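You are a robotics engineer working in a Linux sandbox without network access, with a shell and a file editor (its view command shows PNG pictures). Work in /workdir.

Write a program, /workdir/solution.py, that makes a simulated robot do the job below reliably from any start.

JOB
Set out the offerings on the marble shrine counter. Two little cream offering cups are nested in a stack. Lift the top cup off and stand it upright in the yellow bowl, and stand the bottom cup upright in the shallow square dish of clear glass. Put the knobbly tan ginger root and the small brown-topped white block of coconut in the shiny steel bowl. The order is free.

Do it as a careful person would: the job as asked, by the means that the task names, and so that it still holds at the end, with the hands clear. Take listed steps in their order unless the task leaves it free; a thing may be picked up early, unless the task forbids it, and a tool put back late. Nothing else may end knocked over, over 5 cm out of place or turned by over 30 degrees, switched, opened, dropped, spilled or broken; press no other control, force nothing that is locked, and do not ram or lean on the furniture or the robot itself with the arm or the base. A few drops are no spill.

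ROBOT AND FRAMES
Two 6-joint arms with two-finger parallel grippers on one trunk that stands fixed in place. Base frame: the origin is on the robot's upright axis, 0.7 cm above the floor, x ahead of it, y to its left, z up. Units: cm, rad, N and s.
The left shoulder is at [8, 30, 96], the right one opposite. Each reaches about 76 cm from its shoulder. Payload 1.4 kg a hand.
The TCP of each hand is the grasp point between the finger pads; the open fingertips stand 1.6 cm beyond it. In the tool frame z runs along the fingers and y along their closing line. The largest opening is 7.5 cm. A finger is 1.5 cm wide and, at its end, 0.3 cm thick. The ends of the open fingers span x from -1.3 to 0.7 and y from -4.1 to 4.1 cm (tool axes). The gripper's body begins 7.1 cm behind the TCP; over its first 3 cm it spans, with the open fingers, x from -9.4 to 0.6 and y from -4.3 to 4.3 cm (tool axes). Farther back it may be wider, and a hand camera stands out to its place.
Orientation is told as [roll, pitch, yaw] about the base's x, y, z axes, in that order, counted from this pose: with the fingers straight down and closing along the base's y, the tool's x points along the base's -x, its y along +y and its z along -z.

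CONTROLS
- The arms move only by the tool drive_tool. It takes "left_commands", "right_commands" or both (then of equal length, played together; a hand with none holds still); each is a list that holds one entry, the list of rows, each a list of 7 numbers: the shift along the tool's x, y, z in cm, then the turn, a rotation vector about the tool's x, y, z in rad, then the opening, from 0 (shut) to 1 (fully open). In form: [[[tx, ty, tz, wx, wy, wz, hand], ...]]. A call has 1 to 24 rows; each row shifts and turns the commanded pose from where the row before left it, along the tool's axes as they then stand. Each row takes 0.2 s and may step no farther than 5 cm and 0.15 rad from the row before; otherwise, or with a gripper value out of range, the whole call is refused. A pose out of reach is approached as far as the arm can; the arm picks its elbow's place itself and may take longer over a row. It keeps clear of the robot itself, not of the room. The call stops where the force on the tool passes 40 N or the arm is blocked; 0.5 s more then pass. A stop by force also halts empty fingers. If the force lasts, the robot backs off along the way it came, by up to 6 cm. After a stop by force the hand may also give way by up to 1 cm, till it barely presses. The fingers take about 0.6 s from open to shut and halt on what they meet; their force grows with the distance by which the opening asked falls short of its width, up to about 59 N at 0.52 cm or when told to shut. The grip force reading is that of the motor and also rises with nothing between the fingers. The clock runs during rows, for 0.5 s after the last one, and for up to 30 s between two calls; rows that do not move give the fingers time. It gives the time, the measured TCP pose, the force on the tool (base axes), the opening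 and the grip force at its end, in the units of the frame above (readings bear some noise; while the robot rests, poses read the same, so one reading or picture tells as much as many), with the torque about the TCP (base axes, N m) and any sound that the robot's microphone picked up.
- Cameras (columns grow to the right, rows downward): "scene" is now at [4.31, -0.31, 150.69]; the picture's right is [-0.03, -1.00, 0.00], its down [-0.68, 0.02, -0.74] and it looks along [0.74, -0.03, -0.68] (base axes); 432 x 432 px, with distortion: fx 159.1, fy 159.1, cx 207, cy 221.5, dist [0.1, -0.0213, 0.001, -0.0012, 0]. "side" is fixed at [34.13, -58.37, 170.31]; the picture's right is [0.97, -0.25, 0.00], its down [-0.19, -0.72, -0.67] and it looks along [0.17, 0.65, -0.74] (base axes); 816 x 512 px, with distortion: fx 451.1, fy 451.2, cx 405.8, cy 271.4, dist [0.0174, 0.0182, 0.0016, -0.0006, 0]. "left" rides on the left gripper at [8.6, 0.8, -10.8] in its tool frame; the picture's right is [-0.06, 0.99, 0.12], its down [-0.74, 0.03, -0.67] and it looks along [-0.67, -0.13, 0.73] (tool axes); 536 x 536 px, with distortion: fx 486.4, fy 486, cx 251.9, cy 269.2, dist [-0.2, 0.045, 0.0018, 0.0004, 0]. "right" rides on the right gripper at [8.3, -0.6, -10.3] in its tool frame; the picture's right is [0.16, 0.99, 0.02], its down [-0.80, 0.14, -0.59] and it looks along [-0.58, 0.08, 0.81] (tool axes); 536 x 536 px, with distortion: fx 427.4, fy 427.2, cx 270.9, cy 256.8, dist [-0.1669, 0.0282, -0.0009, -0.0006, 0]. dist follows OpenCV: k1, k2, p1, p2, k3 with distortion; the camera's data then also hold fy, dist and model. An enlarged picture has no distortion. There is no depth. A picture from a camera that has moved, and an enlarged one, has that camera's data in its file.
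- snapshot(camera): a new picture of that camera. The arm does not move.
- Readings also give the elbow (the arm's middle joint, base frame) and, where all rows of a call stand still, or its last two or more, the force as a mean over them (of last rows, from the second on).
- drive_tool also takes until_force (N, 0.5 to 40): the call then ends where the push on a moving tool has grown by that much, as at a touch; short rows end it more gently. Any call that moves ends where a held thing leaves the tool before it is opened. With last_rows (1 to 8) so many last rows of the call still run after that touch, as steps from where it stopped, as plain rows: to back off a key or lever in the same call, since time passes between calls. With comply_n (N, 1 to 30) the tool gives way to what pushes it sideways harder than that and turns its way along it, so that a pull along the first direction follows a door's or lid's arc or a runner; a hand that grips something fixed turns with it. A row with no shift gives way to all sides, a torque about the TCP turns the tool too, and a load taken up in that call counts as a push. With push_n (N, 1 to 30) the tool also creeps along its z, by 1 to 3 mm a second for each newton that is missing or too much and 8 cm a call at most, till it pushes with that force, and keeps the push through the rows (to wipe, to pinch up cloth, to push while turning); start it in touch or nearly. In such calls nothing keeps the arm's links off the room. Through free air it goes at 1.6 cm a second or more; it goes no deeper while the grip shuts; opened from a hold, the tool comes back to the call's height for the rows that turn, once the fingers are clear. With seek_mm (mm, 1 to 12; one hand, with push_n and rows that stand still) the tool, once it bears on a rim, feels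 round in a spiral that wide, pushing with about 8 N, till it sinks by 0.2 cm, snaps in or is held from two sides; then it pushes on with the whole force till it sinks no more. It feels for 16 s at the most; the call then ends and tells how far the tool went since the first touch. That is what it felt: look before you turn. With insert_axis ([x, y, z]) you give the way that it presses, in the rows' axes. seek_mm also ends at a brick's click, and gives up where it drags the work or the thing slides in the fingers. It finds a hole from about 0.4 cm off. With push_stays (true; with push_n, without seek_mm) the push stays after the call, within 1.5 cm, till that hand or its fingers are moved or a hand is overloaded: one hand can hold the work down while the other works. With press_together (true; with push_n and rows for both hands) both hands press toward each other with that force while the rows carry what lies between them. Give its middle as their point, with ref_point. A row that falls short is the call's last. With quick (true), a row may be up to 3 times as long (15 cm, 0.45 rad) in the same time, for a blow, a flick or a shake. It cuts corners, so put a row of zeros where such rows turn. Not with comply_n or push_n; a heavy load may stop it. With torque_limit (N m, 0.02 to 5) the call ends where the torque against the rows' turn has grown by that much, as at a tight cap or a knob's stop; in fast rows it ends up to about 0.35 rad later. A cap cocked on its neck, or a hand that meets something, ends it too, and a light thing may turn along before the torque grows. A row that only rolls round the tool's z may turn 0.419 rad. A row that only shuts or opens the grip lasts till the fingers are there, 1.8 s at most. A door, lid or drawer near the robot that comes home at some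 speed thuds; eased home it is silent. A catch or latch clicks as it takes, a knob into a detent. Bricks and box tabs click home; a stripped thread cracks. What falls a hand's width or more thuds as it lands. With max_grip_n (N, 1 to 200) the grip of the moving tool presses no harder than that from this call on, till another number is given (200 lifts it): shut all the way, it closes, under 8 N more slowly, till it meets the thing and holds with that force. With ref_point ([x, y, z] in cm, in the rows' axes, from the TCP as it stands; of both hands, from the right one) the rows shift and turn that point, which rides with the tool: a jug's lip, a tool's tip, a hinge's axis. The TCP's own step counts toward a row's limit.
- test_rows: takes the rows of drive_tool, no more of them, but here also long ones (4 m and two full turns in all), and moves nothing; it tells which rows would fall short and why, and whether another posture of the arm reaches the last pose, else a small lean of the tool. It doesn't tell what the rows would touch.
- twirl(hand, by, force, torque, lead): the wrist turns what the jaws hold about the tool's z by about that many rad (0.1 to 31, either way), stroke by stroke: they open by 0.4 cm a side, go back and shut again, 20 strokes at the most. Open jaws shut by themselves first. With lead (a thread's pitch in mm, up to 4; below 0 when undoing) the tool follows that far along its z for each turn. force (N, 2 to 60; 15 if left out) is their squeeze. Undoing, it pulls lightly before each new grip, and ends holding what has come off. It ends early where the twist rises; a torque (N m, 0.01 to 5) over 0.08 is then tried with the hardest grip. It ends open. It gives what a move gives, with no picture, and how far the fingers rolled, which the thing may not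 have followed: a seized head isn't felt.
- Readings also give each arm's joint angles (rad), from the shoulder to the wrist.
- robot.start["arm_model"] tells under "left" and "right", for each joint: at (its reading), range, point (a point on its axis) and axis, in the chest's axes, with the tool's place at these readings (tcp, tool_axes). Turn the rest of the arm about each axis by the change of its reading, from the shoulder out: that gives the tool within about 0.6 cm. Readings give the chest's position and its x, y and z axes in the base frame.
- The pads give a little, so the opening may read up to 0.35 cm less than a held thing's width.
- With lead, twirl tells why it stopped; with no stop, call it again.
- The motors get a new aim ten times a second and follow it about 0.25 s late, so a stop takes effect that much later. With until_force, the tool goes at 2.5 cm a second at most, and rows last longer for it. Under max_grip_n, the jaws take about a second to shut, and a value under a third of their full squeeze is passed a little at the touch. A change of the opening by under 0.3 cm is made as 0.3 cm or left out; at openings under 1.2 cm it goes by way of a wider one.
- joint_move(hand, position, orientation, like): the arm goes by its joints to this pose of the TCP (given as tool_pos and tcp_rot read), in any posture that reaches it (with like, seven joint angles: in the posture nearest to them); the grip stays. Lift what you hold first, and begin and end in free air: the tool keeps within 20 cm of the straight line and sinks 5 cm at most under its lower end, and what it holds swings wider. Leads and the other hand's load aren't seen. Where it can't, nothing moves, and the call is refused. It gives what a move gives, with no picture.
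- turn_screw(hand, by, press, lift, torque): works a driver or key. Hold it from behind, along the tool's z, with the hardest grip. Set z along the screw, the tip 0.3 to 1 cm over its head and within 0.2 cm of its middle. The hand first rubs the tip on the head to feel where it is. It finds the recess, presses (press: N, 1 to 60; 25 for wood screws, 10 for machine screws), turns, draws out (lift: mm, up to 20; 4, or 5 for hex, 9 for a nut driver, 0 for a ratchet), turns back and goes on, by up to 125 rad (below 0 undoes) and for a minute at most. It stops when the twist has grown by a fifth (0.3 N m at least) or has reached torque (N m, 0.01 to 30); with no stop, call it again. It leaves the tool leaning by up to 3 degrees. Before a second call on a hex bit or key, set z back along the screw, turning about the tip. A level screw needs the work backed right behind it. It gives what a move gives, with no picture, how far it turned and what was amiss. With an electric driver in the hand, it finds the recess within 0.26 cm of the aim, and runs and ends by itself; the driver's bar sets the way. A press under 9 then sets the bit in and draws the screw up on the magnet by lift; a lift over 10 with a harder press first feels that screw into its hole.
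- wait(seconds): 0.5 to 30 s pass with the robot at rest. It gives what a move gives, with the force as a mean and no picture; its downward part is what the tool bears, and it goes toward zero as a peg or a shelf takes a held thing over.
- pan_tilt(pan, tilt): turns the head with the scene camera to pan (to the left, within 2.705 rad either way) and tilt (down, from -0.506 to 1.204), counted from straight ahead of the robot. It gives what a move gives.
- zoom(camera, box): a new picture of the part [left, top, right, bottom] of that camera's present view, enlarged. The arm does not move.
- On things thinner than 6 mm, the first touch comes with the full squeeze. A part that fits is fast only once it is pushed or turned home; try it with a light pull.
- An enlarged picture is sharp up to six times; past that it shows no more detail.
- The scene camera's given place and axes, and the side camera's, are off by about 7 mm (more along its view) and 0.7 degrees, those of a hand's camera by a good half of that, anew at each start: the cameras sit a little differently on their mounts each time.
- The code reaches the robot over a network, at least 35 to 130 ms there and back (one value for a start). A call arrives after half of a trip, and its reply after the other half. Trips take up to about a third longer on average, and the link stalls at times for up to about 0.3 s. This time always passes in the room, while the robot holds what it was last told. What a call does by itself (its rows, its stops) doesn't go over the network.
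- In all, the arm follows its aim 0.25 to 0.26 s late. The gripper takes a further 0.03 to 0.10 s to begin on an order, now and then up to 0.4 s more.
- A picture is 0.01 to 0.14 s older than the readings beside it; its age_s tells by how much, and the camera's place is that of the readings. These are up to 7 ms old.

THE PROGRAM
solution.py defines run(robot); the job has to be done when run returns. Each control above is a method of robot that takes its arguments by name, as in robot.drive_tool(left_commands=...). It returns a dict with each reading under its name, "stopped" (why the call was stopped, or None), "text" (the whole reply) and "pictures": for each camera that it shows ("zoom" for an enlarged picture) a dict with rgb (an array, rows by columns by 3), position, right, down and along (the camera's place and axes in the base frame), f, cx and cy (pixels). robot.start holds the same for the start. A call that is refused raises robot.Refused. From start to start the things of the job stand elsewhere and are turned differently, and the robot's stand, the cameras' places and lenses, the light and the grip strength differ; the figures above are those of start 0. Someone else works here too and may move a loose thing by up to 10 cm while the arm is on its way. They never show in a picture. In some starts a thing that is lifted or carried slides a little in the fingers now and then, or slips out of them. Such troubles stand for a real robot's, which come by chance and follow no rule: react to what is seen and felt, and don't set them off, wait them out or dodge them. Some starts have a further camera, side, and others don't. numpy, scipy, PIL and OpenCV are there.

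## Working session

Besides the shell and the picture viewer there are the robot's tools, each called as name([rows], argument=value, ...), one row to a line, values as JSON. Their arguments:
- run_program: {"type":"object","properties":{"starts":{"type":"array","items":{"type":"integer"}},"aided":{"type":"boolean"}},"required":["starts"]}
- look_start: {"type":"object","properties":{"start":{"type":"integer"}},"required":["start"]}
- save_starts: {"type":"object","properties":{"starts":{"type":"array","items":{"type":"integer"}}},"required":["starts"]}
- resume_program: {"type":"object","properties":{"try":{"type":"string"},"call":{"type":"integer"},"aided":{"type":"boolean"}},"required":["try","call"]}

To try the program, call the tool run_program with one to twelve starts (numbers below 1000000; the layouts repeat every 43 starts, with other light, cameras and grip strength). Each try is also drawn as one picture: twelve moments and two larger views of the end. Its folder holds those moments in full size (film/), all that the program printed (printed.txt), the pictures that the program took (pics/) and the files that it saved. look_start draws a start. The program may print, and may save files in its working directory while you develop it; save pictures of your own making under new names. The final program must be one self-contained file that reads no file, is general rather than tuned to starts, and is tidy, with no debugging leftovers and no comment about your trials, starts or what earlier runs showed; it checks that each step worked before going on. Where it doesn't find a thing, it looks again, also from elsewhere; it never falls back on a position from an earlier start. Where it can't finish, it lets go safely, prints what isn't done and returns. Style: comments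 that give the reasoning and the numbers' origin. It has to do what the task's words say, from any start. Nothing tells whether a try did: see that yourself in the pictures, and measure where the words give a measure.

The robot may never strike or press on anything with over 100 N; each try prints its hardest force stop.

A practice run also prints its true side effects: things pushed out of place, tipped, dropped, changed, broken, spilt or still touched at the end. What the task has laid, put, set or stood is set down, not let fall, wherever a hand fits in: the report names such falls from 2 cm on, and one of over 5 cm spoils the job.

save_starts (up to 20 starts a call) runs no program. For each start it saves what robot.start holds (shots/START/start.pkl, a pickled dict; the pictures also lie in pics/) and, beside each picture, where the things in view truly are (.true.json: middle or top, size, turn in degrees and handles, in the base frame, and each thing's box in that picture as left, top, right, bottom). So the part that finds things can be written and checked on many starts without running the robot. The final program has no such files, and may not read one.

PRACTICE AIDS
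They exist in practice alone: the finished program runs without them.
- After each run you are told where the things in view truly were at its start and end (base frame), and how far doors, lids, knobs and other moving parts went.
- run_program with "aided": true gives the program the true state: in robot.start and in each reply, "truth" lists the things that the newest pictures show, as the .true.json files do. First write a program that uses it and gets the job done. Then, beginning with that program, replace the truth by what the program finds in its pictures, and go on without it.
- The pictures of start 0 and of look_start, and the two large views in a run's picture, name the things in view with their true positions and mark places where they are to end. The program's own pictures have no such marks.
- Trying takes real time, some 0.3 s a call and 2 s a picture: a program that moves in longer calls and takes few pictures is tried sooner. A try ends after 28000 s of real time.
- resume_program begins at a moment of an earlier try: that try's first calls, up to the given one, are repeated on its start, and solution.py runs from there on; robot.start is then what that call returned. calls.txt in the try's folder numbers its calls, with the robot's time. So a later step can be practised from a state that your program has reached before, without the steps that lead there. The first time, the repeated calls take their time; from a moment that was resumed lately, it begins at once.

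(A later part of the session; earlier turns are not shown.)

```bash
cd /workdir/dev; cat parts/00_head.py parts/30_survey.py
```

```text
"""Set out the offerings on the shrine counter.

The head camera finds the counter, and the things on it by fitting the outlines of simple solids.
The arms' readings are off by more than the pinch of a nested cup allows, so each hand finds its
true pose by matching the marble's veins in its own camera with those that the head saw. One thing
at a time is then pinched, carried and set down, with a look from the hand before each step. After
each move the head looks over the counter again, and what isn't seen in its vessel is fetched anew.

Lengths are in cm, angles in rad and places in the base frame, unless told otherwise.
"""
import contextlib
import copy
import functools
import itertools
from collections import namedtuple

import cv2
import numpy as np
from scipy import ndimage
from scipy.optimize import least_squares
from scipy.spatial.transform import Rotation

UP = np.array([0.0, 0.0, 1.0])
LEVEL = np.array([1.0, 1.0, 0.0])
DEGREE = np.pi / 180

VESSELS = {"yellow": "yellow bowl", "steel": "steel bowl", "glass": "glass dish"}
BOWLS = ("yellow", "steel")
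FOODS = ("ginger", "coconut")
# In the order of work: the ginger goes before the coconut, which fits into the room that is left.
HOMES = {"top cup": "yellow", "bottom cup": "glass", "ginger": "steel", "coconut": "steel"}
SLAB = 3.0  # thickness of the marble, cm
SPAN = 70.0  # the arms reach no farther than this along the counter, either way


class Setback(Exception):
    """A step didn't work; the job looks again and tries anew."""


def turn(vector):
    """Rotation matrix (or matrices) of a rotation vector."""
    return Rotation.from_rotvec(vector).as_matrix()


def turn_vector(matrix):
    return Rotation.from_matrix(matrix).as_rotvec()


def heading(angle):
    """Level unit vector(s) at this angle from the base's x."""
    return np.stack([np.cos(angle), np.sin(angle), np.zeros_like(angle)], -1)


def bearing(vector):
    return np.arctan2(vector[..., 1], vector[..., 0])


def slant(direction):
    """Angle of unit vector(s) from straight down."""
    return np.arccos(np.clip(-direction[..., 2], -1, 1))


def length(vector):
    return np.linalg.norm(vector, axis=-1)


def unit(vector):
    return vector / np.maximum(length(vector), 1e-9)[..., None]


def combinations(*values):
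    """Every combination of these values, as one flat array for each."""
    return [grid.ravel() for grid in np.meshgrid(*values, indexing="ij")]


def blur(image, sigma):
    return cv2.GaussianBlur(image, (0, 0), sigma)


def grow(mask, pixels):
    """The mask widened by so many pixels."""
    return cv2.distanceTransform((~mask).astype(np.uint8), cv2.DIST_L2, 3) <= pixels


def peaks(image, count=5):
    """Rows and columns of the highest peaks of an image, down to half the highest."""
    tops = np.argwhere((image == ndimage.maximum_filter(image, 9)) & (image > max(0.5 * image.max(), 0.05)))
    return sorted(map(tuple, tops), key=lambda top: -image[top])[:count]


def sample(image, uv):
    """Bilinear values of an image at pixel places of any shape; 0 outside it."""
    flat = np.nan_to_num(uv).reshape(-1, uv.shape[-2], 2).clip(-9e3, 9e3).astype(np.float32)
    values = cv2.remap(image, flat, None, cv2.INTER_LINEAR)
    return values.reshape(uv.shape[:-1] + image.shape[2:])


# ------------------------------------------------- the counter from the head

class Counter:
    """The marble top: its height, the heading to its wall, and how far off its edge and the wall are."""

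    def __init__(self, z, yaw, front, back):
        self.z, self.yaw, self.front, self.back = z, yaw, front, back
        self.inward, self.leftward = heading(yaw), heading(yaw + np.pi / 2)
        self.middle = self.inward * (front + back) / 2 + z * UP

    def covers(self, points, margin=0.0):
        depth = points @ self.inward
        return (depth > self.front + margin) & (depth < self.back - margin)

    def distance(self, points):
        """Distance from the counter and its wall; the edge is known to a centimetre or so."""
        depth = points @ self.inward
        return np.minimum(np.maximum(points[..., 2] - self.z, self.front - 1.2 - depth), self.back - 1.2 - depth)


def counter_heading(picture, pan, z):
    """The heading, near the head's, across which the longest straight lines run."""
    # The view is 450 by 390 pixels about the middle of the arms' reach; its inner part is turned and cut out.
    image = blur(np.log(top_view([picture], 65 * heading(pan) + z * UP, pan, (150, 130), 3).rgb + 20), 0.8)

    def straightness(degrees):
        warp = cv2.getRotationMatrix2D((225, 195), -degrees, 1) - [0, 0, 75]
        strip = cv2.warpAffine(image, warp, (300, 210))
        return (np.median(np.gradient(strip, axis=0), 1) ** 2).sum()

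    return pan + max(np.arange(-25, 25.1, 0.5), key=straightness) * DEGREE


def find_counter(pictures, yaw, z, per_cm, arms):
    """The counter is the band with veins; the wall behind it and the doors below it are plain."""
    view = top_view(pictures, 65 * heading(yaw) + z * UP, yaw, (110, 80), per_cm)
    change = np.abs(np.gradient(blur(np.log(view.rgb.mean(-1) + 20), 0.3 * per_cm), axis=1))
    change[~view.valid | covered(view, arms)] = 0
    veined = np.percentile(change, 60, axis=1)
    # The run of rows with the greatest sum, where a row counts for it from a third of full veining on.
    gain = np.cumsum(np.minimum(veined / (np.percentile(veined, 80) + 1e-9), 0.7) - 0.35)
    last = np.argmax(gain - np.minimum.accumulate(gain))
    first = np.argmin(gain[:last + 1])
    # The band ends at the lower edge of the slab's front face, which is veined too.
    return Counter(z, yaw, view.on_level([0, last], z - SLAB) @ heading(yaw),
                   view.on_level([0, first], z) @ heading(yaw))


class Survey:
    """The counter as the head camera sees it, redrawn from above, and the things in it."""

    PER_CM = 10  # about the detail that the head camera's enlargements hold at the counter

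    def __init__(self, pictures, counter, arms, first=None):
        self.counter = counter
        self.view = top_view(pictures, counter.middle + 4 * counter.inward, counter.yaw,
                             (2 * SPAN, counter.back - counter.front + 20), self.PER_CM)
        self.hidden = covered(self.view, arms) | ~self.view.valid
        self.ground = self.view.on_level(self.view.pixels(), counter.z)
        self.top = counter.covers(self.ground, 0.5) & ~self.hidden
        self.colours = colours(self.view.rgb, self.top)
        self.edges = Edges(self.view, self.hidden)
        # A thing that has left its place is where the view differs from the first one.
        self.changed = ~self.hidden
        if first:
            change = np.log((self.view.rgb + 20) / (first.view.rgb + 20))
            change = (change - np.median(change[self.top], 0)) * ~self.hidden[..., None]
            self.changed = length(blur(change, 3)) > 0.12  # 7 % in each colour, well over the grain

    def response(self, thing, anchor):
        """How well the thing's outline matches with the point `anchor` moved to every second pixel."""
        points, tangents = thing.outline(self.view.position)
        if thing.upright:  # its top rings alone, for they look alike all over the counter
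            top = thing.inward(points)[:, 2] > 0.9 * thing.shape.height
            points, tangents, field = points[top], tangents[top], self.edges.field(2.0)
        else:  # sharp edges alone, for its straight flanks would match any broad streak
            field = self.edges.field(1.5) - 0.8 * self.edges.field(5.0)
        uv = self.view.project(points)
        u, v = unit(self.view.project(points + 0.01 * tangents) - uv).T
        uv = np.round((uv - self.view.project(anchor)) / 2).astype(int)
        half = np.abs(uv).max()
        kernel = np.zeros((2 * half + 1, 2 * half + 1, 2), np.float32)
        kernel[uv[:, 1] + half, uv[:, 0] + half] = np.column_stack([v * v - u * u, -2 * u * v]) / (len(u) + 40)
        return sum(cv2.filter2D(field[::2, ::2, i], -1, kernel[..., i], borderType=cv2.BORDER_CONSTANT)
                   for i in (0, 1))

    def guesses(self, kind, rest, near, allowed):
        """A few likely poses for a thing that rests so, on the level of the spot `near`."""
        if kind in FOODS:
            yaws, scales = np.arange(0, 360 if kind == "ginger" or any(rest) else 180, 45), [1.0]
        elif kind == "glass":  # its faint double rim matches only at nearly the right turn and size
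            yaws, scales = np.arange(0, 90, 4.5), [0.9, 0.95, 1.0, 1.05]
        else:
            yaws, scales = np.arange(0, 360, 12 if rest[1] else 360), [1.0]
        models = [Thing.resting(kind, near, yaw * DEGREE, rest, scale) for yaw in yaws for scale in scales]
        anchor = models[0].middle if kind in FOODS or any(rest) else models[0].at_height(SHAPES[kind].height)
        shifts = self.view.on_level(self.view.pixels()[::2, ::2], anchor[2]) - anchor
        likely = self.changed[::2, ::2] | (length(shifts) < 3)
        possible = allowed(near + shifts) & grow(likely, 8)
        if kind in FOODS:  # a small warm patch on a plain ground
            warm = np.float32((self.colours["warm"] & ~self.hidden)[::2, ::2] & likely)
            return [model.moved(shifts[peak]) for peak in peaks((blur(warm, 4) - 1.5 * blur(warm, 11)) * possible)
                    for model in models]
        # A lying cup half matches itself at other headings, so each quarter of them gets its own say.
        found = []
        for group in np.array_split(models, 4 if rest[1] else 1):
            best, which = -1.0, 0
            for index, model in enumerate(group):
                response = self.response(model, anchor)
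                best, which = np.maximum(best, response), np.where(response > best, index, which)
            found += [group[which[peak]].moved(shifts[peak]) for peak in peaks(best * possible)]
        return found

    def colour_fit(self, thing):
        """1 if enough of the thing's area has its colour, and less in proportion."""
        area = thing.mask(self.view) & ~self.hidden
        colour, share, _ = LOOKS["cup" if thing.kind == "coconut" and not thing.upright else thing.kind]
        return min(1.0, np.count_nonzero(self.colours[colour] & area) / max(np.count_nonzero(area), 1) / share)

    def refit(self, thing, size=0.0):
        """The thing fitted near where it is given. A score over 1 tells that it is there."""
        yaw = 0.3 if thing.kind in FOODS or not thing.upright else 0.05 * thing.shape.square
        thing = self.edges.fit(thing, twist=(0, 0, yaw), size=size)
        # A short stretch of outline matches by chance more easily than a long one.
        shown = sample(self.edges.field(0), self.view.project(thing.outline(self.view.position)[0]))[:, 2].sum()
        thing.score *= self.colour_fit(thing) * shown / (shown + 20) / LOOKS[thing.kind][2]
        return thing

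    def matches(self, kind, rests, near, allowed):
        return [self.refit(guess, 0.025) for rest in rests
                for guess in self.guesses(kind, rest, near, allowed) if self.colour_fit(guess) > 0.5]

    def without(self, mask, least=0.4):
        """This survey with a further part of it counted as hidden."""
        part = copy.copy(self)
        part.hidden = self.hidden | mask
        part.edges = Edges(self.view, part.hidden, least)
        return part

    def find(self, kind, near, others=()):
        """The matches for a kind on the counter, where none of the others stands."""
        def free(places):
            gaps = [length((places - other.middle) * LEVEL) - other.shape.wall[0, 0] for other in others]
            whole = np.abs(places @ self.counter.leftward) < SPAN - 5
            return self.counter.covers(places) & whole & np.all(np.array(gaps) > 1.3, 0)

        # What shows within the rim of another thing isn't on the counter.
        part = self.without(np.any([hull_mask(self.view, other.rim()) for other in others], 0))
        return part.matches(kind, RESTS.get(kind, [(0, 0)]), np.array([*near[:2], self.counter.z]), free)

    def find_in(self, kind, vessel):
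        """The matches for a kind on the floor of a vessel, whose near wall hides a part of them."""
        shape = vessel.shape
        rim = vessel.rim(shape.top[-2, 0])
        near_wall = vessel.mask(self.view) & ~hull_mask(self.view, np.vstack([rim, rim + 5 * UP]))
        rests = [*RESTS[kind], (0, 45)]  # here it may also lean on the wall
        # Against yellow, colour rules out chance matches, so a piece of a cup's rim is proof enough.
        part = self.without(near_wall, 0.15 if vessel.kind == "yellow" else 0.4)
        return part.matches(kind, rests, vessel.at_height(shape.floor),
                            lambda places: shape.radii(vessel.inward(places)) < shape.top[1, 0])

    def ornaments(self, things):
        """The pagodas and the censer: coloured or dark patches, whose nearest point is their foot.

        They cover over 50 square cm, which is three times what a food does.
        """
        known = grow(covered(self.view, things), 4) | self.hidden
        known |= self.ground @ self.counter.inward < self.counter.front
        sight = (self.ground - self.view.position) * LEVEL
        found = []
        for kind, colour in (("pagoda", self.colours["warm"] | self.colours["yellow"]),
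                             ("censer", self.colours["dark"])):
            labels, count = ndimage.label(grow(~grow(~colour | known, 12), 12))  # thin streaks go
            for label in range(1, count + 1):
                patch = sight[labels == label]
                if len(patch) > 50 * self.PER_CM ** 2:
                    radius, ranges = SHAPES[kind].wall[0, 0], length(patch)
                    way = unit(patch[ranges < ranges.min() + 2 * radius].mean(0))
                    place = self.view.position + way * (ranges.min() + 0.9 * radius)
                    found.append(Thing(kind, [*place[:2], self.counter.z]))
        return found

    def chart(self, things):
        """The marble's brightness, and where nothing stands on it."""
        bare = ~grow(~self.top | ~self.colours["plain"] | covered(self.view, things), 3)
        return Chart(self.view, self.counter.z, np.dstack([np.log(self.view.rgb.mean(-1) + 10), bare]))


# ------------------------------------------ finding a hand by the marble's veins

def veins(grey, seen):
    """The fine pattern of an image, without its shading, from the seen pixels alone."""
    weight = seen.astype(np.float32)
    fine, coarse = (blur(grey * weight, sigma) / (blur(weight, sigma) + 1e-4) for sigma in (1, 5))
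    return (fine - coarse) * weight


class Chart:
    """The veins of the marble as a map, on which a hand's camera finds its own pose."""

    def __init__(self, view, z, layers):
        self.view, self.z, self.layers = view, z, layers

    def matches(self, picture, hidden, window):
        """Points of the marble, and the pixels at which the picture shows their patch of veins."""
        rays = picture.rays(picture.pixels())
        ground = picture.position + rays * (self.z - picture.position[2]) / np.minimum(rays[..., 2:], -1e-3)
        grey, bare = np.moveaxis(sample(self.layers, self.view.project(ground)), -1, 0)
        bare = (bare > 0.99) & (rays[..., 2] < -0.1) & ~hidden
        points, pixels = [], []
        if bare.sum() < 1000:
            return points, pixels
        plain = colours(picture.rgb, bare)["plain"] & ~hidden
        seen = np.pad(veins(np.log(picture.rgb.mean(-1) + 10), ~grow(~plain, 2)), window)
        drawn = veins(grey, bare)
        rows, columns = 17, 29  # wider than high, since the marble is seen at a slant
        for v, u in itertools.product(range(0, len(bare) - rows, 7), range(0, len(bare.T) - columns, 12)):
            if bare[v:v + rows, u:u + columns].mean() < 0.8:
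                continue
            response = cv2.matchTemplate(seen[v:v + rows + 2 * window, u:u + columns + 2 * window],
                                         drawn[v:v + rows, u:u + columns], cv2.TM_CCOEFF_NORMED)
            _, peak, _, (i, j) = cv2.minMaxLoc(response)
            if peak > 0.5 and 0 < i < 2 * window and 0 < j < 2 * window:
                before, after = response[[j, j - 1], [i - 1, i]], response[[j, j + 1], [i + 1, i]]
                fraction = (after - before) / (4 * peak - 2 * before - 2 * after + 1e-6)
                points.append(ground[v + rows // 2, u + columns // 2])
                pixels.append((u + columns // 2 + i - window, v + rows // 2 + j - window) + fraction)
        return np.array(points), np.array(pixels)

    def locate(self, picture, hidden, position, axes, doubt):
        """The true pose of the tool that carries this picture, or None if too few veins agree.

        `doubt` is 1 where the given pose may be off by 2 cm and 5 degrees, and less in proportion.
        """
        picture, hidden = picture.halved(), grow(hidden, 6)[::2, ::2]
        for window in (int(56 * doubt), 6, 3):  # how many pixels off the veins may be, less in each round
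            points, pixels = self.matches(picture.moved(position, axes), hidden, window)
            if len(points) < 25:
                return None
            spread = np.array([1.5, 1.5, 1.2, 0.06, 0.06, 0.06]) * (window + 4) / 56

            def misses(change):
                step = change * spread
                return picture.moved(position + step[:3], turn(step[3:]) @ axes).project(points) - pixels

            change, agreeing = consensus(misses, 3.0 if window > 10 else 1.2)
            position, axes = position + (change * spread)[:3], turn((change * spread)[3:]) @ axes
        return (position, axes) if agreeing >= max(25, len(points) / 2) else None


def consensus(misses, tolerance):
    """The six numbers, each about 1 in size, that bring most of `misses` under the tolerance.

    Veins look alike, so many matches are wrong: random triples propose, and all the others vote.
    """
    first = misses(np.zeros(6))
    slopes = np.stack([(misses(step) - first) * 1e3 for step in np.eye(6) / 1e3], -1)
    triples = np.random.default_rng(0).integers(len(first), size=(1500, 3))
    a, b = slopes[triples].reshape(-1, 6, 6), first[triples].reshape(-1, 6, 1)
    tries = -np.linalg.solve(a.transpose(0, 2, 1) @ a + np.eye(6), a.transpose(0, 2, 1) @ b)[..., 0]
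    errors = length(first + np.einsum("nij,kj->kni", slopes, tries)) / tolerance
    best = np.argmax(np.maximum(1 - errors ** 2, 0).sum(1) - 0.1 * (tries ** 2).sum(1))
    agree = errors[best] < 1
    fit = least_squares(lambda x: np.r_[misses(x)[agree].ravel(), x], tries[best], loss="soft_l1", f_scale=0.5)
    return fit.x, agree.sum()
```

```bash
cd /workdir/dev; cat parts/40_arm.py parts/50_plan.py
```

```text
# ---------------------------------------------------------------------- arms

SIDES = {"left": 1.0, "right": -1.0}
# Link lengths (cm) and the forearm's crank (rad), as robot.start["arm_model"] gives them.
UPPER_ARM, FOREARM, CRANK, WRIST, TOOL_AHEAD, TOOL_ASIDE = 26.4, 25.22, 0.2402, 7.4, 16.66, 4.4
# Ranges of swivel, shoulder, elbow and the wrist's pitch, yaw and roll, a little inside those in which
# the robot follows a command. The elbow keeps a bend, for a nearly straight arm can't be steered lengthwise.
LOWEST = np.array([-2.4, -1.05, CRANK + 0.22, -1.44, -1.44, -1.95])
HIGHEST = np.array([2.4, 2.0, 2.92, 1.44, 1.44, 1.95])
# How far each joint's command has to lead it before friction lets it move (rad, on the low side).
FRICTION = np.array([0.002, 0.006, 0.004, 0.002, 0.002, 0.002])
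FULL_OPENING = 7.5
CUP_WIDTH = 4.7  # across its rim
SQUEEZE = 30  # N, half of what the gripper can: firm, and harmless to china, root and dried nut
CORNER = np.array([0.6, 0.0, 1.6])  # of the fingertips: their lowest point when the hand tilts forward
# A finger's two outer edges as its camera sees them: x, distance from the pad's face, z (tool axes).
FINGER_EDGES = ([(0.6, 0, 1.6), (-0.73, 0, 1.6), (-3.93, 0, -3.0)],
                [(0.6, 0.24, 1.6), (0.6, 0.52, 0), (0.6, 0.74, -1.2), (0.6, 2.16, -4.5)])


def orientation(yaw, tilt):
    """Tool axes with a level closing line, the fingers tilted from straight down toward `yaw`."""
    yaw, tilt = np.broadcast_arrays(yaw, tilt)
    z = np.sin(tilt)[..., None] * heading(yaw) - np.cos(tilt)[..., None] * UP
    y = heading(yaw + np.pi / 2)
    return np.stack([np.cross(y, z), y, z], -1)


def both_fingers(points, width):
    """Points of one finger, with y counted from its pad, on each of the two at this opening."""
    points = np.array(points, float) + (0, width / 2, 0)
    return points, points * (1, -1, 1)


def opening_to_release(load, width):
    """A centimetre wider than the load; a cup that is held by its waist must get its rim through too."""
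    return max(width, CUP_WIDTH if load.kind == "cup" else 0) + 1.0


def finger_mask(picture, width):
    """What the fingers cover in a picture that is given in the tool's frame."""
    back, side = FINGER_EDGES
    blade, root = [*back, *side[:3]], [*back[1:], *side[2:], (0.6, 3, -6), (-9, 0, -6)]
    return np.any([hull_mask(picture, part) for points in (blade, root) for part in both_fingers(points, width)], 0)


class Arm:
    """One arm. Its poses and joint angles are the true ones, in the chart's frame, not those read."""

    def __init__(self, robot, hand):
        self.robot, self.hand = robot, hand
        self.base = np.array([6.0, 30 * SIDES[hand], 96.0])  # on the swivel's axis
        self.reply = robot.start
        # The true tool differs from its reading as by errors of the wrist's joints and a shift.
        self.shift, self.wrist_error, self.located = np.zeros(3), np.zeros(6), False
        self.command = self.reading()
        self.aim = self.joints(*self.command)
        self.sense, self.trim = np.zeros(6), np.zeros(6)
        self.opening = FULL_OPENING
        self.held, self.held_width = None, 0.0  # a thing in the tool's frame, and the opening it gives
        self.lens = (np.array(robot.start["pictures"][hand]["position"]) - self.command[0]) @ self.command[1]
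        self.mount_errors = []

    def reading(self):
        """The tool's place and axes as the robot tells them."""
        axes = Rotation.from_euler("xyz", self.reply[self.hand + "_tcp_rot"]).as_matrix() * (-1, 1, -1)
        return np.array(self.reply[self.hand + "_tool_pos"], float), axes

    def measured(self):
        """The joint angles that the arm has got to."""
        position, axes = self.reading()
        return self.joints(position + self.shift, axes) + self.wrist_error

    def pose(self):
        return self.pose_at(self.measured())

    def correct(self, position, axes):
        """Take this as the tool's present pose."""
        joints = self.measured()
        turns = least_squares(lambda x: turn_vector(axes.T @ self.links(joints + np.r_[0, 0, 0, x])[1]), np.zeros(3))
        change = np.r_[0, 0, 0, turns.x]
        self.wrist_error, self.aim = self.wrist_error + change, self.aim + change
        self.shift = self.shift + position - self.pose()[0]
        self.located = True

    def width(self):
        return self.reply[self.hand + "_width"]

    def links(self, joints):
        """Places of shoulder, elbow, wrist and TCP, and the tool's axes, as they would be read."""
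        swivel, shoulder, elbow, pitch, yaw, roll = np.moveaxis(joints, -1, 0)[..., None]
        out, across = heading(swivel[..., 0]), heading(swivel[..., 0] + np.pi / 2)

        def along(angle):
            return np.sin(angle) * out + np.cos(angle) * UP

        droop = shoulder + elbow + pitch
        z = np.cos(yaw) * along(droop) + np.sin(yaw) * across
        under = along(droop + np.pi / 2)
        x = np.cos(roll) * under + np.sin(roll) * np.cross(z, under)
        steps = [self.base + 2 * out, UPPER_ARM * along(shoulder), FOREARM * along(shoulder + elbow - CRANK),
                 WRIST * along(droop) + TOOL_AHEAD * z + TOOL_ASIDE * x]
        return np.cumsum(steps, 0), np.stack([x, np.cross(z, x), z], -1)

    def pose_at(self, joints):
        places, axes = self.links(joints)
        return places[3] + self.shift, axes

    def joints(self, position, axes):
        """Joint angles for true poses; out of reach, the elbow comes out straight."""
        x, z = axes[..., 0], axes[..., 2]
        wrist = position - self.shift - TOOL_AHEAD * z - TOOL_ASIDE * x - self.base
        swivel = bearing(wrist)
        out, across = heading(swivel), heading(swivel + np.pi / 2)
        droop = np.arctan2((z * out).sum(-1), z[..., 2]) % (2 * np.pi)
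        ahead = length(wrist * LEVEL) - 2 - WRIST * np.sin(droop)
        high = wrist[..., 2] - WRIST * np.cos(droop)
        cosine = (ahead ** 2 + high ** 2 - UPPER_ARM ** 2 - FOREARM ** 2) / (2 * UPPER_ARM * FOREARM)
        bend = np.arccos(cosine.clip(-1, 1))
        shoulder = np.arctan2(ahead, high) - np.arctan2(FOREARM * np.sin(bend), UPPER_ARM + FOREARM * np.cos(bend))
        under = np.cos(droop)[..., None] * out - np.sin(droop)[..., None] * UP
        roll = np.arctan2((x * np.cross(z, under)).sum(-1), (x * under).sum(-1))
        return np.stack([swivel, shoulder, bend + CRANK, droop - shoulder - bend - CRANK,
                         np.arcsin((z * across).sum(-1).clip(-1, 1)), roll], -1)

    def reaches(self, position, axes):
        joints = self.joints(position, axes)
        return ((joints > LOWEST) & (joints < HIGHEST)).all(-1)

    def nearest(self, position, axes):
        """Joints for a pose; if need be with the fingers tilted up, which reaches farther, or drawn back."""
        tilts, backs = combinations(np.arange(0, 41) * DEGREE, np.arange(0, 8.0, 0.5))
        way = bearing(position - self.base)
        positions = position - backs[:, None] * heading(way)
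        turned = turn(tilts[:, None] * heading(way - np.pi / 2)) @ axes
        best = np.argmin(tilts + 0.15 * backs + 9 * ~self.reaches(positions, turned))
        return self.joints(positions[best], turned[best]).clip(LOWEST, HIGHEST)

    def folded(self):
        """Joints with the hand before the chest, clear of the counter and below the head's view of it."""
        side = SIDES[self.hand]
        return self.joints(np.array([16, 9 * side, 103]) + self.shift,
                           orientation(-65 * DEGREE * side, 60 * DEGREE)) + self.wrist_error

    def balls(self, joints, width):
        """Centres and radii of balls that stand for the hand and the arm at these joint angles.

        The sizes are those of the gripper's description, filled in from pictures of the hand.
        """
        share, z = combinations((0, 0.4, 1), (1.6, 1.0, 0.3, -0.5, -1.4, -2.4, -3.4, -4.4, -5.4))
        x = 0.6 - share * (1.33 + 0.7 * (1.6 - z))
        thickness = np.interp(-z, (-1.6, 0, 1.2, 5.4), (0.24, 0.52, 0.74, 2.55))
        fingers = np.vstack(both_fingers(np.column_stack([x, thickness, z]), width))
        housing = np.column_stack(combinations((-0.4, -8.4), (-3.6, -1.2, 1.2, 3.6), (-6.3, -7.9)))
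        camera = self.lens + (0.7, 0, -1.0)  # a 2 cm cube behind its lens, on a stalk
        stalk = np.linspace((0.5, 0, -12), camera, 5)[:-1]
        motor = np.linspace((-4.4, 0, -10), (-4.4, 0, -19), 3)
        groups = [(fingers, 0.0), (housing, 1.2), (camera[None], 1.45), (stalk, 0.9), (motor, 3.6)]
        places, axes = self.links(joints)
        hand = np.vstack([points for points, _ in groups]) @ np.swapaxes(axes, -1, -2)
        arm = np.concatenate([np.linspace(places[i], places[i + 1], 5, axis=-2)[..., 1:, :] for i in (0, 1)], -2)
        radii = np.concatenate([np.full(len(points), radius) for points, radius in groups] + [np.full(8, 4.0)])
        return np.concatenate([hand + places[3][..., None, :], arm], -2) + self.shift, radii

    def mask(self, picture):
        """What the arm and its load cover in a picture from the head, with a margin for their doubt."""
        centres, radii = self.balls(self.aim, self.width())
        corners = unit(np.column_stack(combinations(*[(-1.0, 0, 1)] * 3)))
        shells = centres[:, None] + (radii[:, None, None] + (0.6 if self.located else 1.2)) * corners
        # Each finger, the housing, the camera, the motor with the wrist, the upper arm and the forearm.
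        parts = [shells[:27], shells[27:54], shells[54:70], shells[70:75], shells[[75, 76, 77, -1]],
                 shells[78:82], shells[81:]]
        mask = np.any([hull_mask(picture, part.reshape(-1, 3)) for part in parts], 0)
        return mask | self.load().mask(picture) if self.held else mask

    def load(self):
        return self.held.moved(*self.pose())

    def drive(self, steps):
        """Send one row for each of these joint aims, each led by the friction and the trim."""
        for start in range(0, len(steps), 24):
            rows, (position, before) = [], self.command
            for joints, sense in steps[start:start + 24]:
                led = joints - self.wrist_error + sense * FRICTION + self.trim
                places, axes = self.links(led.clip(LOWEST - 0.06, HIGHEST + 0.06))
                rows.append(np.r_[(places[3] - position) @ before, turn_vector(before.T @ axes),
                                  self.opening / FULL_OPENING].tolist())
                position, before = places[3], axes
            self.reply = self.robot.drive_tool(**{self.hand + "_commands": [rows]}, max_grip_n=SQUEEZE)
            self.command, self.aim, self.sense = (position, before), joints, sense
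            stopped = self.reply["stopped"] or "out of reach" in self.reply["text"]
            if stopped:  # the robot then takes the measured pose as the commanded one
                self.command, self.aim, self.trim = self.reading(), self.measured(), np.zeros(6)
            self.feel_load()
            if stopped:
                raise Setback(f"the {self.hand} arm was stopped")

    def feel_load(self):
        """Fingers that have closed by more than the pads can give have lost their load."""
        if self.held and self.width() < self.held_width - 1.0:
            self.held, self.opening = None, self.width()
            raise Setback(f"the load slipped out of the {self.hand} hand")

    def sense_toward(self, change):
        return np.where(np.abs(change) > 0.002, np.sign(change), self.sense)

    def follow(self, waypoints, pace=3.0):
        """Go through these joint angles in straight lines, at `pace` cm a row."""
        steps = []
        for start, end in zip([self.aim, *waypoints], waypoints):
            positions, axes = self.pose_at(np.linspace(start, end, 9))
            travel = length(np.diff(positions, axis=0)).max()
            turning = length(turn_vector(axes[1:] @ axes[:-1].transpose(0, 2, 1))).max()
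            count = int(np.ceil(8 * max(travel, 35 * turning) / pace))  # a row's limits are 5 cm and 0.15 rad
            self.sense = self.sense_toward(end - start)
            steps += [(joints, self.sense) for joints in np.linspace(start, end, count + 1)[1:]]
        self.drive(steps)

    def settle(self, joints, tolerance=0.12, rounds=6):
        """Go slowly to these joint angles. The soft joints sag, so the command is trimmed till they are there."""
        self.follow([joints], pace=1.0)
        for _ in range(rounds):
            if np.abs(self.pose_at(joints)[0] - self.pose()[0]).max() < tolerance:
                break
            error = (joints - self.measured()).clip(-0.03, 0.03)
            self.trim = (self.trim + 0.9 * error).clip(-0.04, 0.04)
            if abs(self.trim[1]) == 0.04:  # more than sag and friction ask of the shoulder: the hand is blocked
                self.trim = np.zeros(6)
                return self.drive([(joints, self.sense)])
            self.drive([(joints, self.sense_toward(error))])

    def grip(self, opening):
        self.opening = float(np.clip(opening, 0, FULL_OPENING))
        self.drive([(self.aim, self.sense)] * 2)

    def take(self, thing, width):
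        """Shut the fingers on a thing of about this width; False, with the fingers open, if it isn't there."""
        opening = self.opening
        self.grip(0)
        if abs(self.width() - width) > 1.2:  # more than its size and a knob can make it differ
            self.grip(opening)
            return False
        held = thing.seen_from(*self.pose())
        self.held, self.held_width = held.moved(held.middle * (0, -1, 0)), self.width()  # the pads centre it
        return True

    def touch_down(self, position, axes, beyond):
        """Lower the load to this pose and up to `beyond` cm farther, till the hand stops following."""
        aims, heights = [self.aim], [self.pose()[0][2]]
        for rise in np.arange(0.6, -beyond - 0.01, -0.3):
            self.follow([self.nearest(position + rise * UP, axes)])
            aims.append(self.aim)
            heights.append(self.pose()[0][2])
            # The arm yields about 0.25 cm a newton, so two steps in touch press with some 2 N.
            if rise < 0.1 and heights[-3] - heights[-1] < 0.25:
                return self.drive([(aims[-3], self.sense)])

    def release(self):
        """Let go by degrees, for pads that spring open can flick a light thing over."""
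        width, opening = self.width(), opening_to_release(self.held, self.width())
        self.held = None
        # The gripper takes no step under 0.3 cm.
        for step in (width - 0.2, width + 0.12, *np.arange(width + 0.45, opening - 0.5, 0.5), opening):
            self.grip(step)

    def pause(self, seconds):
        self.reply = self.robot.wait(seconds=seconds)
        self.feel_load()

    def photo(self):
        """A picture from the hand, in the tool's frame; the fingertips in it set the camera's place right."""
        position, axes = self.reading()
        picture = Picture.of(self.robot.snapshot(camera=self.hand)["pictures"][self.hand])
< truncated lines 274-288 >
...nt_errors, 0)
            self.lens = picture.position
        return picture

    def look(self, chart):
        """Take a picture and find from it the load's pose and the hand's. Gives the picture's edges."""
        picture = self.photo()
        hidden = finger_mask(picture, self.width())
        if self.held:
            self.follow_load(Edges(picture.moved(*self.pose()), hidden))
            hidden |= grow(self.held.mask(picture), 4)
        found = chart.locate(picture, hidden, *self.pose(), 0.45 if self.located else 1.0)
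        if found:
            self.correct(*found)
        return Edges(picture.moved(*self.pose()), hidden)

    def follow_load(self, edges):
        """See how far the load has slid in the fingers; its weight takes it downward."""
        slid = edges.fit(self.load(), shift=(0.1, 0.1, 0.3), soft=7)
        if slid.score > 0.47:  # about half of its outline agrees
            self.held = slid.seen_from(*self.pose())


# ------------------------------------------------------------------ planning

# Poses are ranked by costs, scaled so that 1 is as bad as letting a cup go 2 mm above its stand.
FLATTEST = 71 * DEGREE  # tilted farther from straight down, a hand at a low thing sees no marble
Grasp = namedtuple("Grasp", "cost position axes opening width held")
Landing = namedtuple("Landing", "cost position axes fall spot above")  # above: where the load clears the rim


def grips(thing):
    """Ways to pinch a thing: (point, its height over the fingertips, closing angle or None, width, cost)."""
    if thing.kind == "stack":
        # 1.2 cm of the top cup stand out, and the fingertips must stay above the lower rim.
        return [(thing.at_height(4.8), 0.85, None, CUP_WIDTH, 0.0)]
    if thing.kind == "cup" and thing.axes[2, 2] < -0.5:  # on its head: by its waist or, in a bowl, by its foot
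        return [(thing.middle, 0.7, None, 4.3, 0.0), (thing.at_height(0.5), 0.7, None, 3.4, 3.0)]
    if thing.kind == "cup" and not thing.upright:  # by foot and mouth, which serves only to move it nearer
        return [(thing.middle + 0.5 * UP, 0.4, bearing(thing.axes[:, 2]), 3.5, 30.0)]
    if thing.kind == "cup":
        # The deeper the pinch, the farther the cup can slide in it before it is lost; so a shallow one is
        # taken only where the hand wouldn't otherwise reach, or would have to let go a centimetre higher.
        return [(thing.at_height(3.6), depth, None, CUP_WIDTH, cost)
                for depth, cost in ((2.9, 0.0), (2.3, 1.5), (1.7, 6.0), (0.85, 7.5))]
    along = bearing(thing.axes[:, int(abs(thing.axes[2, 0]) > 0.5)])  # its longest level axis
    if thing.kind == "coconut":
        return [(thing.middle, 0.45, closing, np.ptp(thing.surface @ heading(closing)), cost)
                for closing, cost in ((along + np.pi / 2, 0.0), (along, 0.2))]
    # The ginger: across its waist, or else by its ends, which leaves the fingers little room in the bowl.
    return [(thing.middle, 0.75, along + np.pi / 2, 3.0, 0.0), (thing.middle, 0.75, along, 5.9, 2.0)]


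def pinches(thing, way):
    """Families of tool poses that pinch a thing: (tilts to it, positions, axes, width, opening, costs)."""
    if thing.kind == "cup" and not thing.upright and thing.axes[2, 2] > -0.5:
        # On its side: across its rim or its waist, from any side that is free, with the pads' tips.
        tilts, sides = combinations(np.arange(-20, 131, 5) * DEGREE, np.arange(0, 360, 4) * DEGREE)
        axes = thing.axes @ orientation(sides, tilts)
        slants = slant(axes[..., 2])
        costs = np.where(slants < FLATTEST, 3 * (slants - 30 * DEGREE) ** 2, np.inf)
        for height, width, play, cost in ((3.6, CUP_WIDTH, 1.8, 0), (3.6, CUP_WIDTH, 1.0, 2), (1.4, 4.0, 1.4, 3)):
            yield tilts, thing.at_height(height) - axes @ (-0.25, 0, 0.9), axes, width, width + play, cost + costs
    for point, depth, closing, width, cost in grips(thing):
        tilts, yaws = combinations(np.arange(14 * DEGREE, FLATTEST, 2 * DEGREE), way + np.arange(-80, 81, 4) * DEGREE)
        # How far the pads have to turn the thing's ends as they shut, cm.
        askew = 0 * yaws if closing is None else np.abs((yaws - closing) % np.pi - np.pi / 2) * width
        axes = orientation(yaws, tilts)
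        # The point goes in the middle of the stretch that the pads have at its height.
        ahead = np.clip(depth / np.tan(2 * tilts), -0.4, 0.6)
        positions = point - depth * UP - ahead[:, None] * heading(yaws) - axes @ CORNER
        costs = np.where(askew < 1.6, cost + (askew / 0.7) ** 2 + (tilts - 40 * DEGREE) ** 2, np.inf)
        yield tilts, positions, axes, width, min(width + (1.8 if closing is None else 2.8), FULL_OPENING), costs


def attitudes(held, way, in_vessel):
    """Tool axes in which an arm that points this way may let go of a load, and what each costs."""
    if held.kind in FOODS:
        yaws, tilts = combinations(np.radians(np.arange(-45, 46, 15)), np.radians(np.r_[18:48:6, 48:79:3]))
        return orientation(way + yaws, tilts), (tilts - 45 * DEGREE) ** 2
    upright = np.arctan2(-held.axes[0, 2], -held.axes[2, 2])  # the hand's tilt at which the cup is upright
    leans = np.arange(-9, 10, 3) if in_vessel else np.arange(-27, 28, 9)
    yaws, tilts = combinations(np.radians(np.arange(-45, 46, 15)), upright + np.radians(leans))
    axes = orientation(way + yaws, tilts)
    if not in_vessel:
        yaws, tilts, rolls = np.radians(combinations((-30, 0, 30), range(20, 61, 10), range(-100, 101, 20)))
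        axes = np.vstack([axes, orientation(way + yaws, tilts) @ turn(rolls[:, None] * UP)])
    # By its shape, a cup rocks back onto its foot from up to 39 degrees, and falls onto its side from up
    # to 128. A fallen cup that can't be stood up at one go is laid down crosswise to the arm, for from
    # there a quarter roll of the wrist does it.
    mouths = axes @ held.axes[:, 2]
    leans, asides = slant(-mouths) / DEGREE, np.abs(bearing(mouths @ turn(way * UP))) / DEGREE
    costs = np.where(leans < 39, (leans / 7) ** 2, 25 + ((leans - 75) / 15) ** 2 + ((asides - 80) / 20) ** 2)
    costs += (np.maximum(slant(axes[..., 2]) - FLATTEST, 0) / 0.15) ** 2
    foot_free = abs(held.axes[1, 2]) < 0.5
    steady = foot_free & (leans < 28) | (leans > 65) & (leans < 120)
    return axes[steady], costs[steady]


def lifted(thing):
    """What comes along when this thing is pinched and lifted."""
    return Thing("cup", thing.at_height(1.2), thing.axes, thing.scale) if thing.kind == "stack" else thing


class Planner:
    """Chooses poses and ways for one arm among the things that it must not touch."""

    def __init__(self, arm, counter, obstacles):
        self.arm, self.counter, self.obstacles = arm, counter, obstacles

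    def clearance(self, joints, width, load=None):
        """Least gap to the surroundings: of the fingers (with their load), and of the rest."""
        centres, radii = self.arm.balls(joints, width)
        if load:
            positions, axes = self.arm.pose_at(joints)
            centres = np.concatenate([centres, positions[:, None] + load.surface @ axes.transpose(0, 2, 1)], 1)
            radii = np.r_[radii, np.zeros(len(load.surface))]
        gaps = self.counter.distance(centres)
        for thing in self.obstacles:
            near = ((centres[..., :2] - thing.place[:2]) ** 2).sum(-1) < (thing.shape.radius + 8) ** 2
            gaps[near] = np.minimum(gaps[near], thing.distance(centres[near]))
        gaps -= radii
        return gaps[:, radii == 0].min(1), gaps[:, radii > 0].min(1)

    def strain(self, positions, axes, width):
        """A cost for standing at these poses: infinite out of reach or in touch, small where at ease.

        At ease, gaps are some three times the doubt of a place, the wrist is straight and the elbow bent.
        """
        cost = np.full(len(positions), np.inf)
        able = self.arm.reaches(positions, axes)
        if able.any():
            joints = self.arm.joints(positions[able], axes[able])
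            fingers, rest = self.clearance(joints, width)
            ease = (np.maximum(1.2 - rest, 0) ** 2 + 3 * np.maximum(0.8 - fingers, 0) ** 2
                    + 0.4 * joints[:, 4] ** 2 + 8 * np.maximum(LOWEST[2] + 0.4 - joints[:, 2], 0) ** 2)
            cost[able] = np.where(np.minimum(fingers, rest) > 0.15, ease, np.inf)
        return cost

    def grasps(self, thing):
        """The best grasp for each way of pinching and each tilt, cheapest first."""
        found = []
        for tilts, positions, axes, width, opening, costs in pinches(thing, bearing(thing.place - self.arm.base)):
            sight_lines = np.linspace(positions + axes @ self.arm.lens, thing.middle, 9)[:-2]
            sight_gaps = np.min([other.distance(sight_lines) for other in self.obstacles], (0, 1))
            costs = costs + self.strain(positions, axes, opening) + (1.5 - sight_gaps).clip(0, 1.5)
            for tilt in np.unique(tilts[np.isfinite(costs)]):
                i = np.argmin(np.where(tilts == tilt, costs, np.inf))
                held = lifted(thing).seen_from(positions[i], axes[i])
                found.append(Grasp(costs[i], positions[i], axes[i], opening, width, held))
        return sorted(found, key=lambda grasp: grasp.cost)

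    def landing(self, held, width, spots, spot_costs):
        """The best pose to let go of a load over one of these spots; its cost is infinite if there is none."""
        axes, costs = attitudes(held, bearing(spots.mean(0) - self.arm.base), spots[0, 2] > self.counter.z + 0.1)
        how, which = combinations(np.arange(len(axes)), np.arange(len(spots)))
        axes = axes[how]
        positions = spots[which] - axes @ held.middle
        points = positions[:, None] + held.surface @ axes.transpose(0, 2, 1)
        floor, rim = np.full(points.shape[:2], self.counter.z), self.counter.z + 1
        for thing in self.obstacles:
            if length(spots - thing.place).min() < 8:
                floor, rim = np.maximum(floor, thing.top_under(points)), max(rim, thing.surface[:, 2].max())
        aboves = positions + (rim + 1.5 - points[..., 2].min(1))[:, None] * UP
        positions[:, 2] += (floor - points[..., 2]).max(1)
        slides = (positions + axes @ held.middle - spots[which])[:, 2] - held.shape.height / 2
        # A food that is laid on a bowl's slope only slides down it, which is gentler than a free fall.
        per_slide, per_fall = (5.0, 5.0) if held.kind == "cup" else (1.6, 2.0)
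        costs = costs[how] + spot_costs[which] + per_slide * slides
        best = Landing(np.inf, None, None, None, None, None)
        for fall in np.arange(0, 4.5, 0.2):  # where the hand doesn't fit in it stops short, by under 5 cm
            worth = np.flatnonzero((costs + per_fall * fall < best.cost) & (slides + fall < 5.0))
            totals = costs[worth] + per_fall * fall + self.strain(positions[worth] + fall * UP, axes[worth],
                                                                  opening_to_release(held, width))
            if len(worth) and totals.min() < best.cost:
                i = worth[np.argmin(totals)]
                best = Landing(totals.min(), positions[i] + fall * UP, axes[i], fall, spots[which[i]], aboves[i])
        return best

    def transfer(self, thing, spots, spot_costs):
        """The grasp that goes best with a landing on one of these spots: (cost, grasp)."""
        best = np.inf, None
        for grasp in self.grasps(thing):
            if grasp.cost + 0.3 > best[0]:  # no later one can be notably better
                break
            landing = self.landing(grasp.held, grasp.width, spots, spot_costs)
            if grasp.cost + landing.cost < best[0]:
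                best = grasp.cost + landing.cost, grasp
        return best

    def go_to_see(self, position, axes, back):
        """Go for a look at `position` from about `back` cm before it, steeply enough to see much marble."""
        yaw, width = bearing(axes[:, 1]) - np.pi / 2, max(self.arm.opening, self.arm.width())
        tilt = np.clip(np.arctan2(axes[:, 2] @ heading(yaw), -axes[2, 2]), 14 * DEGREE, 42 * DEGREE)
        backs, rises = combinations(np.linspace(back, 0, 5), np.arange(0, 10.0, 1.5))
        positions = position - backs[:, None] * heading(yaw) + rises[:, None] * UP
        joints = np.array([self.arm.nearest(p, orientation(yaw, tilt)) for p in positions])
        gaps = np.minimum(*self.clearance(joints, width, self.arm.held))
        costs = rises - backs + 20 * np.maximum((1.5 if self.arm.located else 3.0) - gaps, 0)
        if self.arm.held:  # if it slips, it is to land on the counter
            costs += 20 * np.maximum(self.counter.front + 6 - positions @ self.counter.inward, 0)
        self.go(joints[np.argmin(costs)])

    def route(self, goal, width):
        """Joint waypoints to the goal: the shortest way, up and back as need be, that keeps clear."""
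        arm, ends = self.arm, np.array([self.arm.aim, goal])
        end_places, end_axes = arm.pose_at(ends)
        end_gaps = np.minimum(*self.clearance(ends, width, arm.held))
        margin = 1.8 if arm.located else 3.0  # for sag and cut corners, and at first for the readings' error

        def leg_cost(start, end):
            joints = np.linspace(start, end, 2 + int(np.abs(end - start).max() / 0.04))
            places = arm.pose_at(joints)[0]
            # Near its ends, a way need be no clearer than they are.
            wanted = np.minimum(margin, (end_gaps + 0.2 * length(places[:, None] - end_places)).min(1) - 0.1)
            lack = np.maximum(wanted - np.minimum(*self.clearance(joints, width, arm.held)), 0).max()
            if arm.held:
                lack += 0.1 * np.maximum(self.counter.front + 4 - places @ self.counter.inward, 0).mean()
            return length(np.diff(places, axis=0)).sum() + 40 * lack

        offsets = list(itertools.product((0, 3, 6, 10, 15), (0, 6, 13, 22)))
        firsts, lasts = ([arm.nearest(place + rise * UP - back * heading(end[0]), axes) for rise, back in offsets
                          if length((place - arm.base) * LEVEL) - back > 20 or not back]
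                         for end, place, axes in zip(ends, end_places, end_axes))
        firsts = [(leg_cost(ends[0], joints), arm.pose_at(joints)[0], joints) for joints in firsts]
        lasts = [(leg_cost(joints, ends[1]), arm.pose_at(joints)[0], joints) for joints in lasts]
        pairs = [(a[0] + b[0], length(a[1] - b[1]), a[2], b[2]) for a in firsts for b in lasts]
        best, way = np.inf, None
        for cost, span, first, last in sorted(pairs, key=lambda pair: pair[0] + pair[1]):
            if cost + span < best - 0.5:
                cost += leg_cost(first, last)
                if cost < best:
                    best, way = cost, [first, last, goal]
        return way

    def go(self, goal):
        self.arm.follow(self.route(goal, max(self.arm.opening, self.arm.width())))
```

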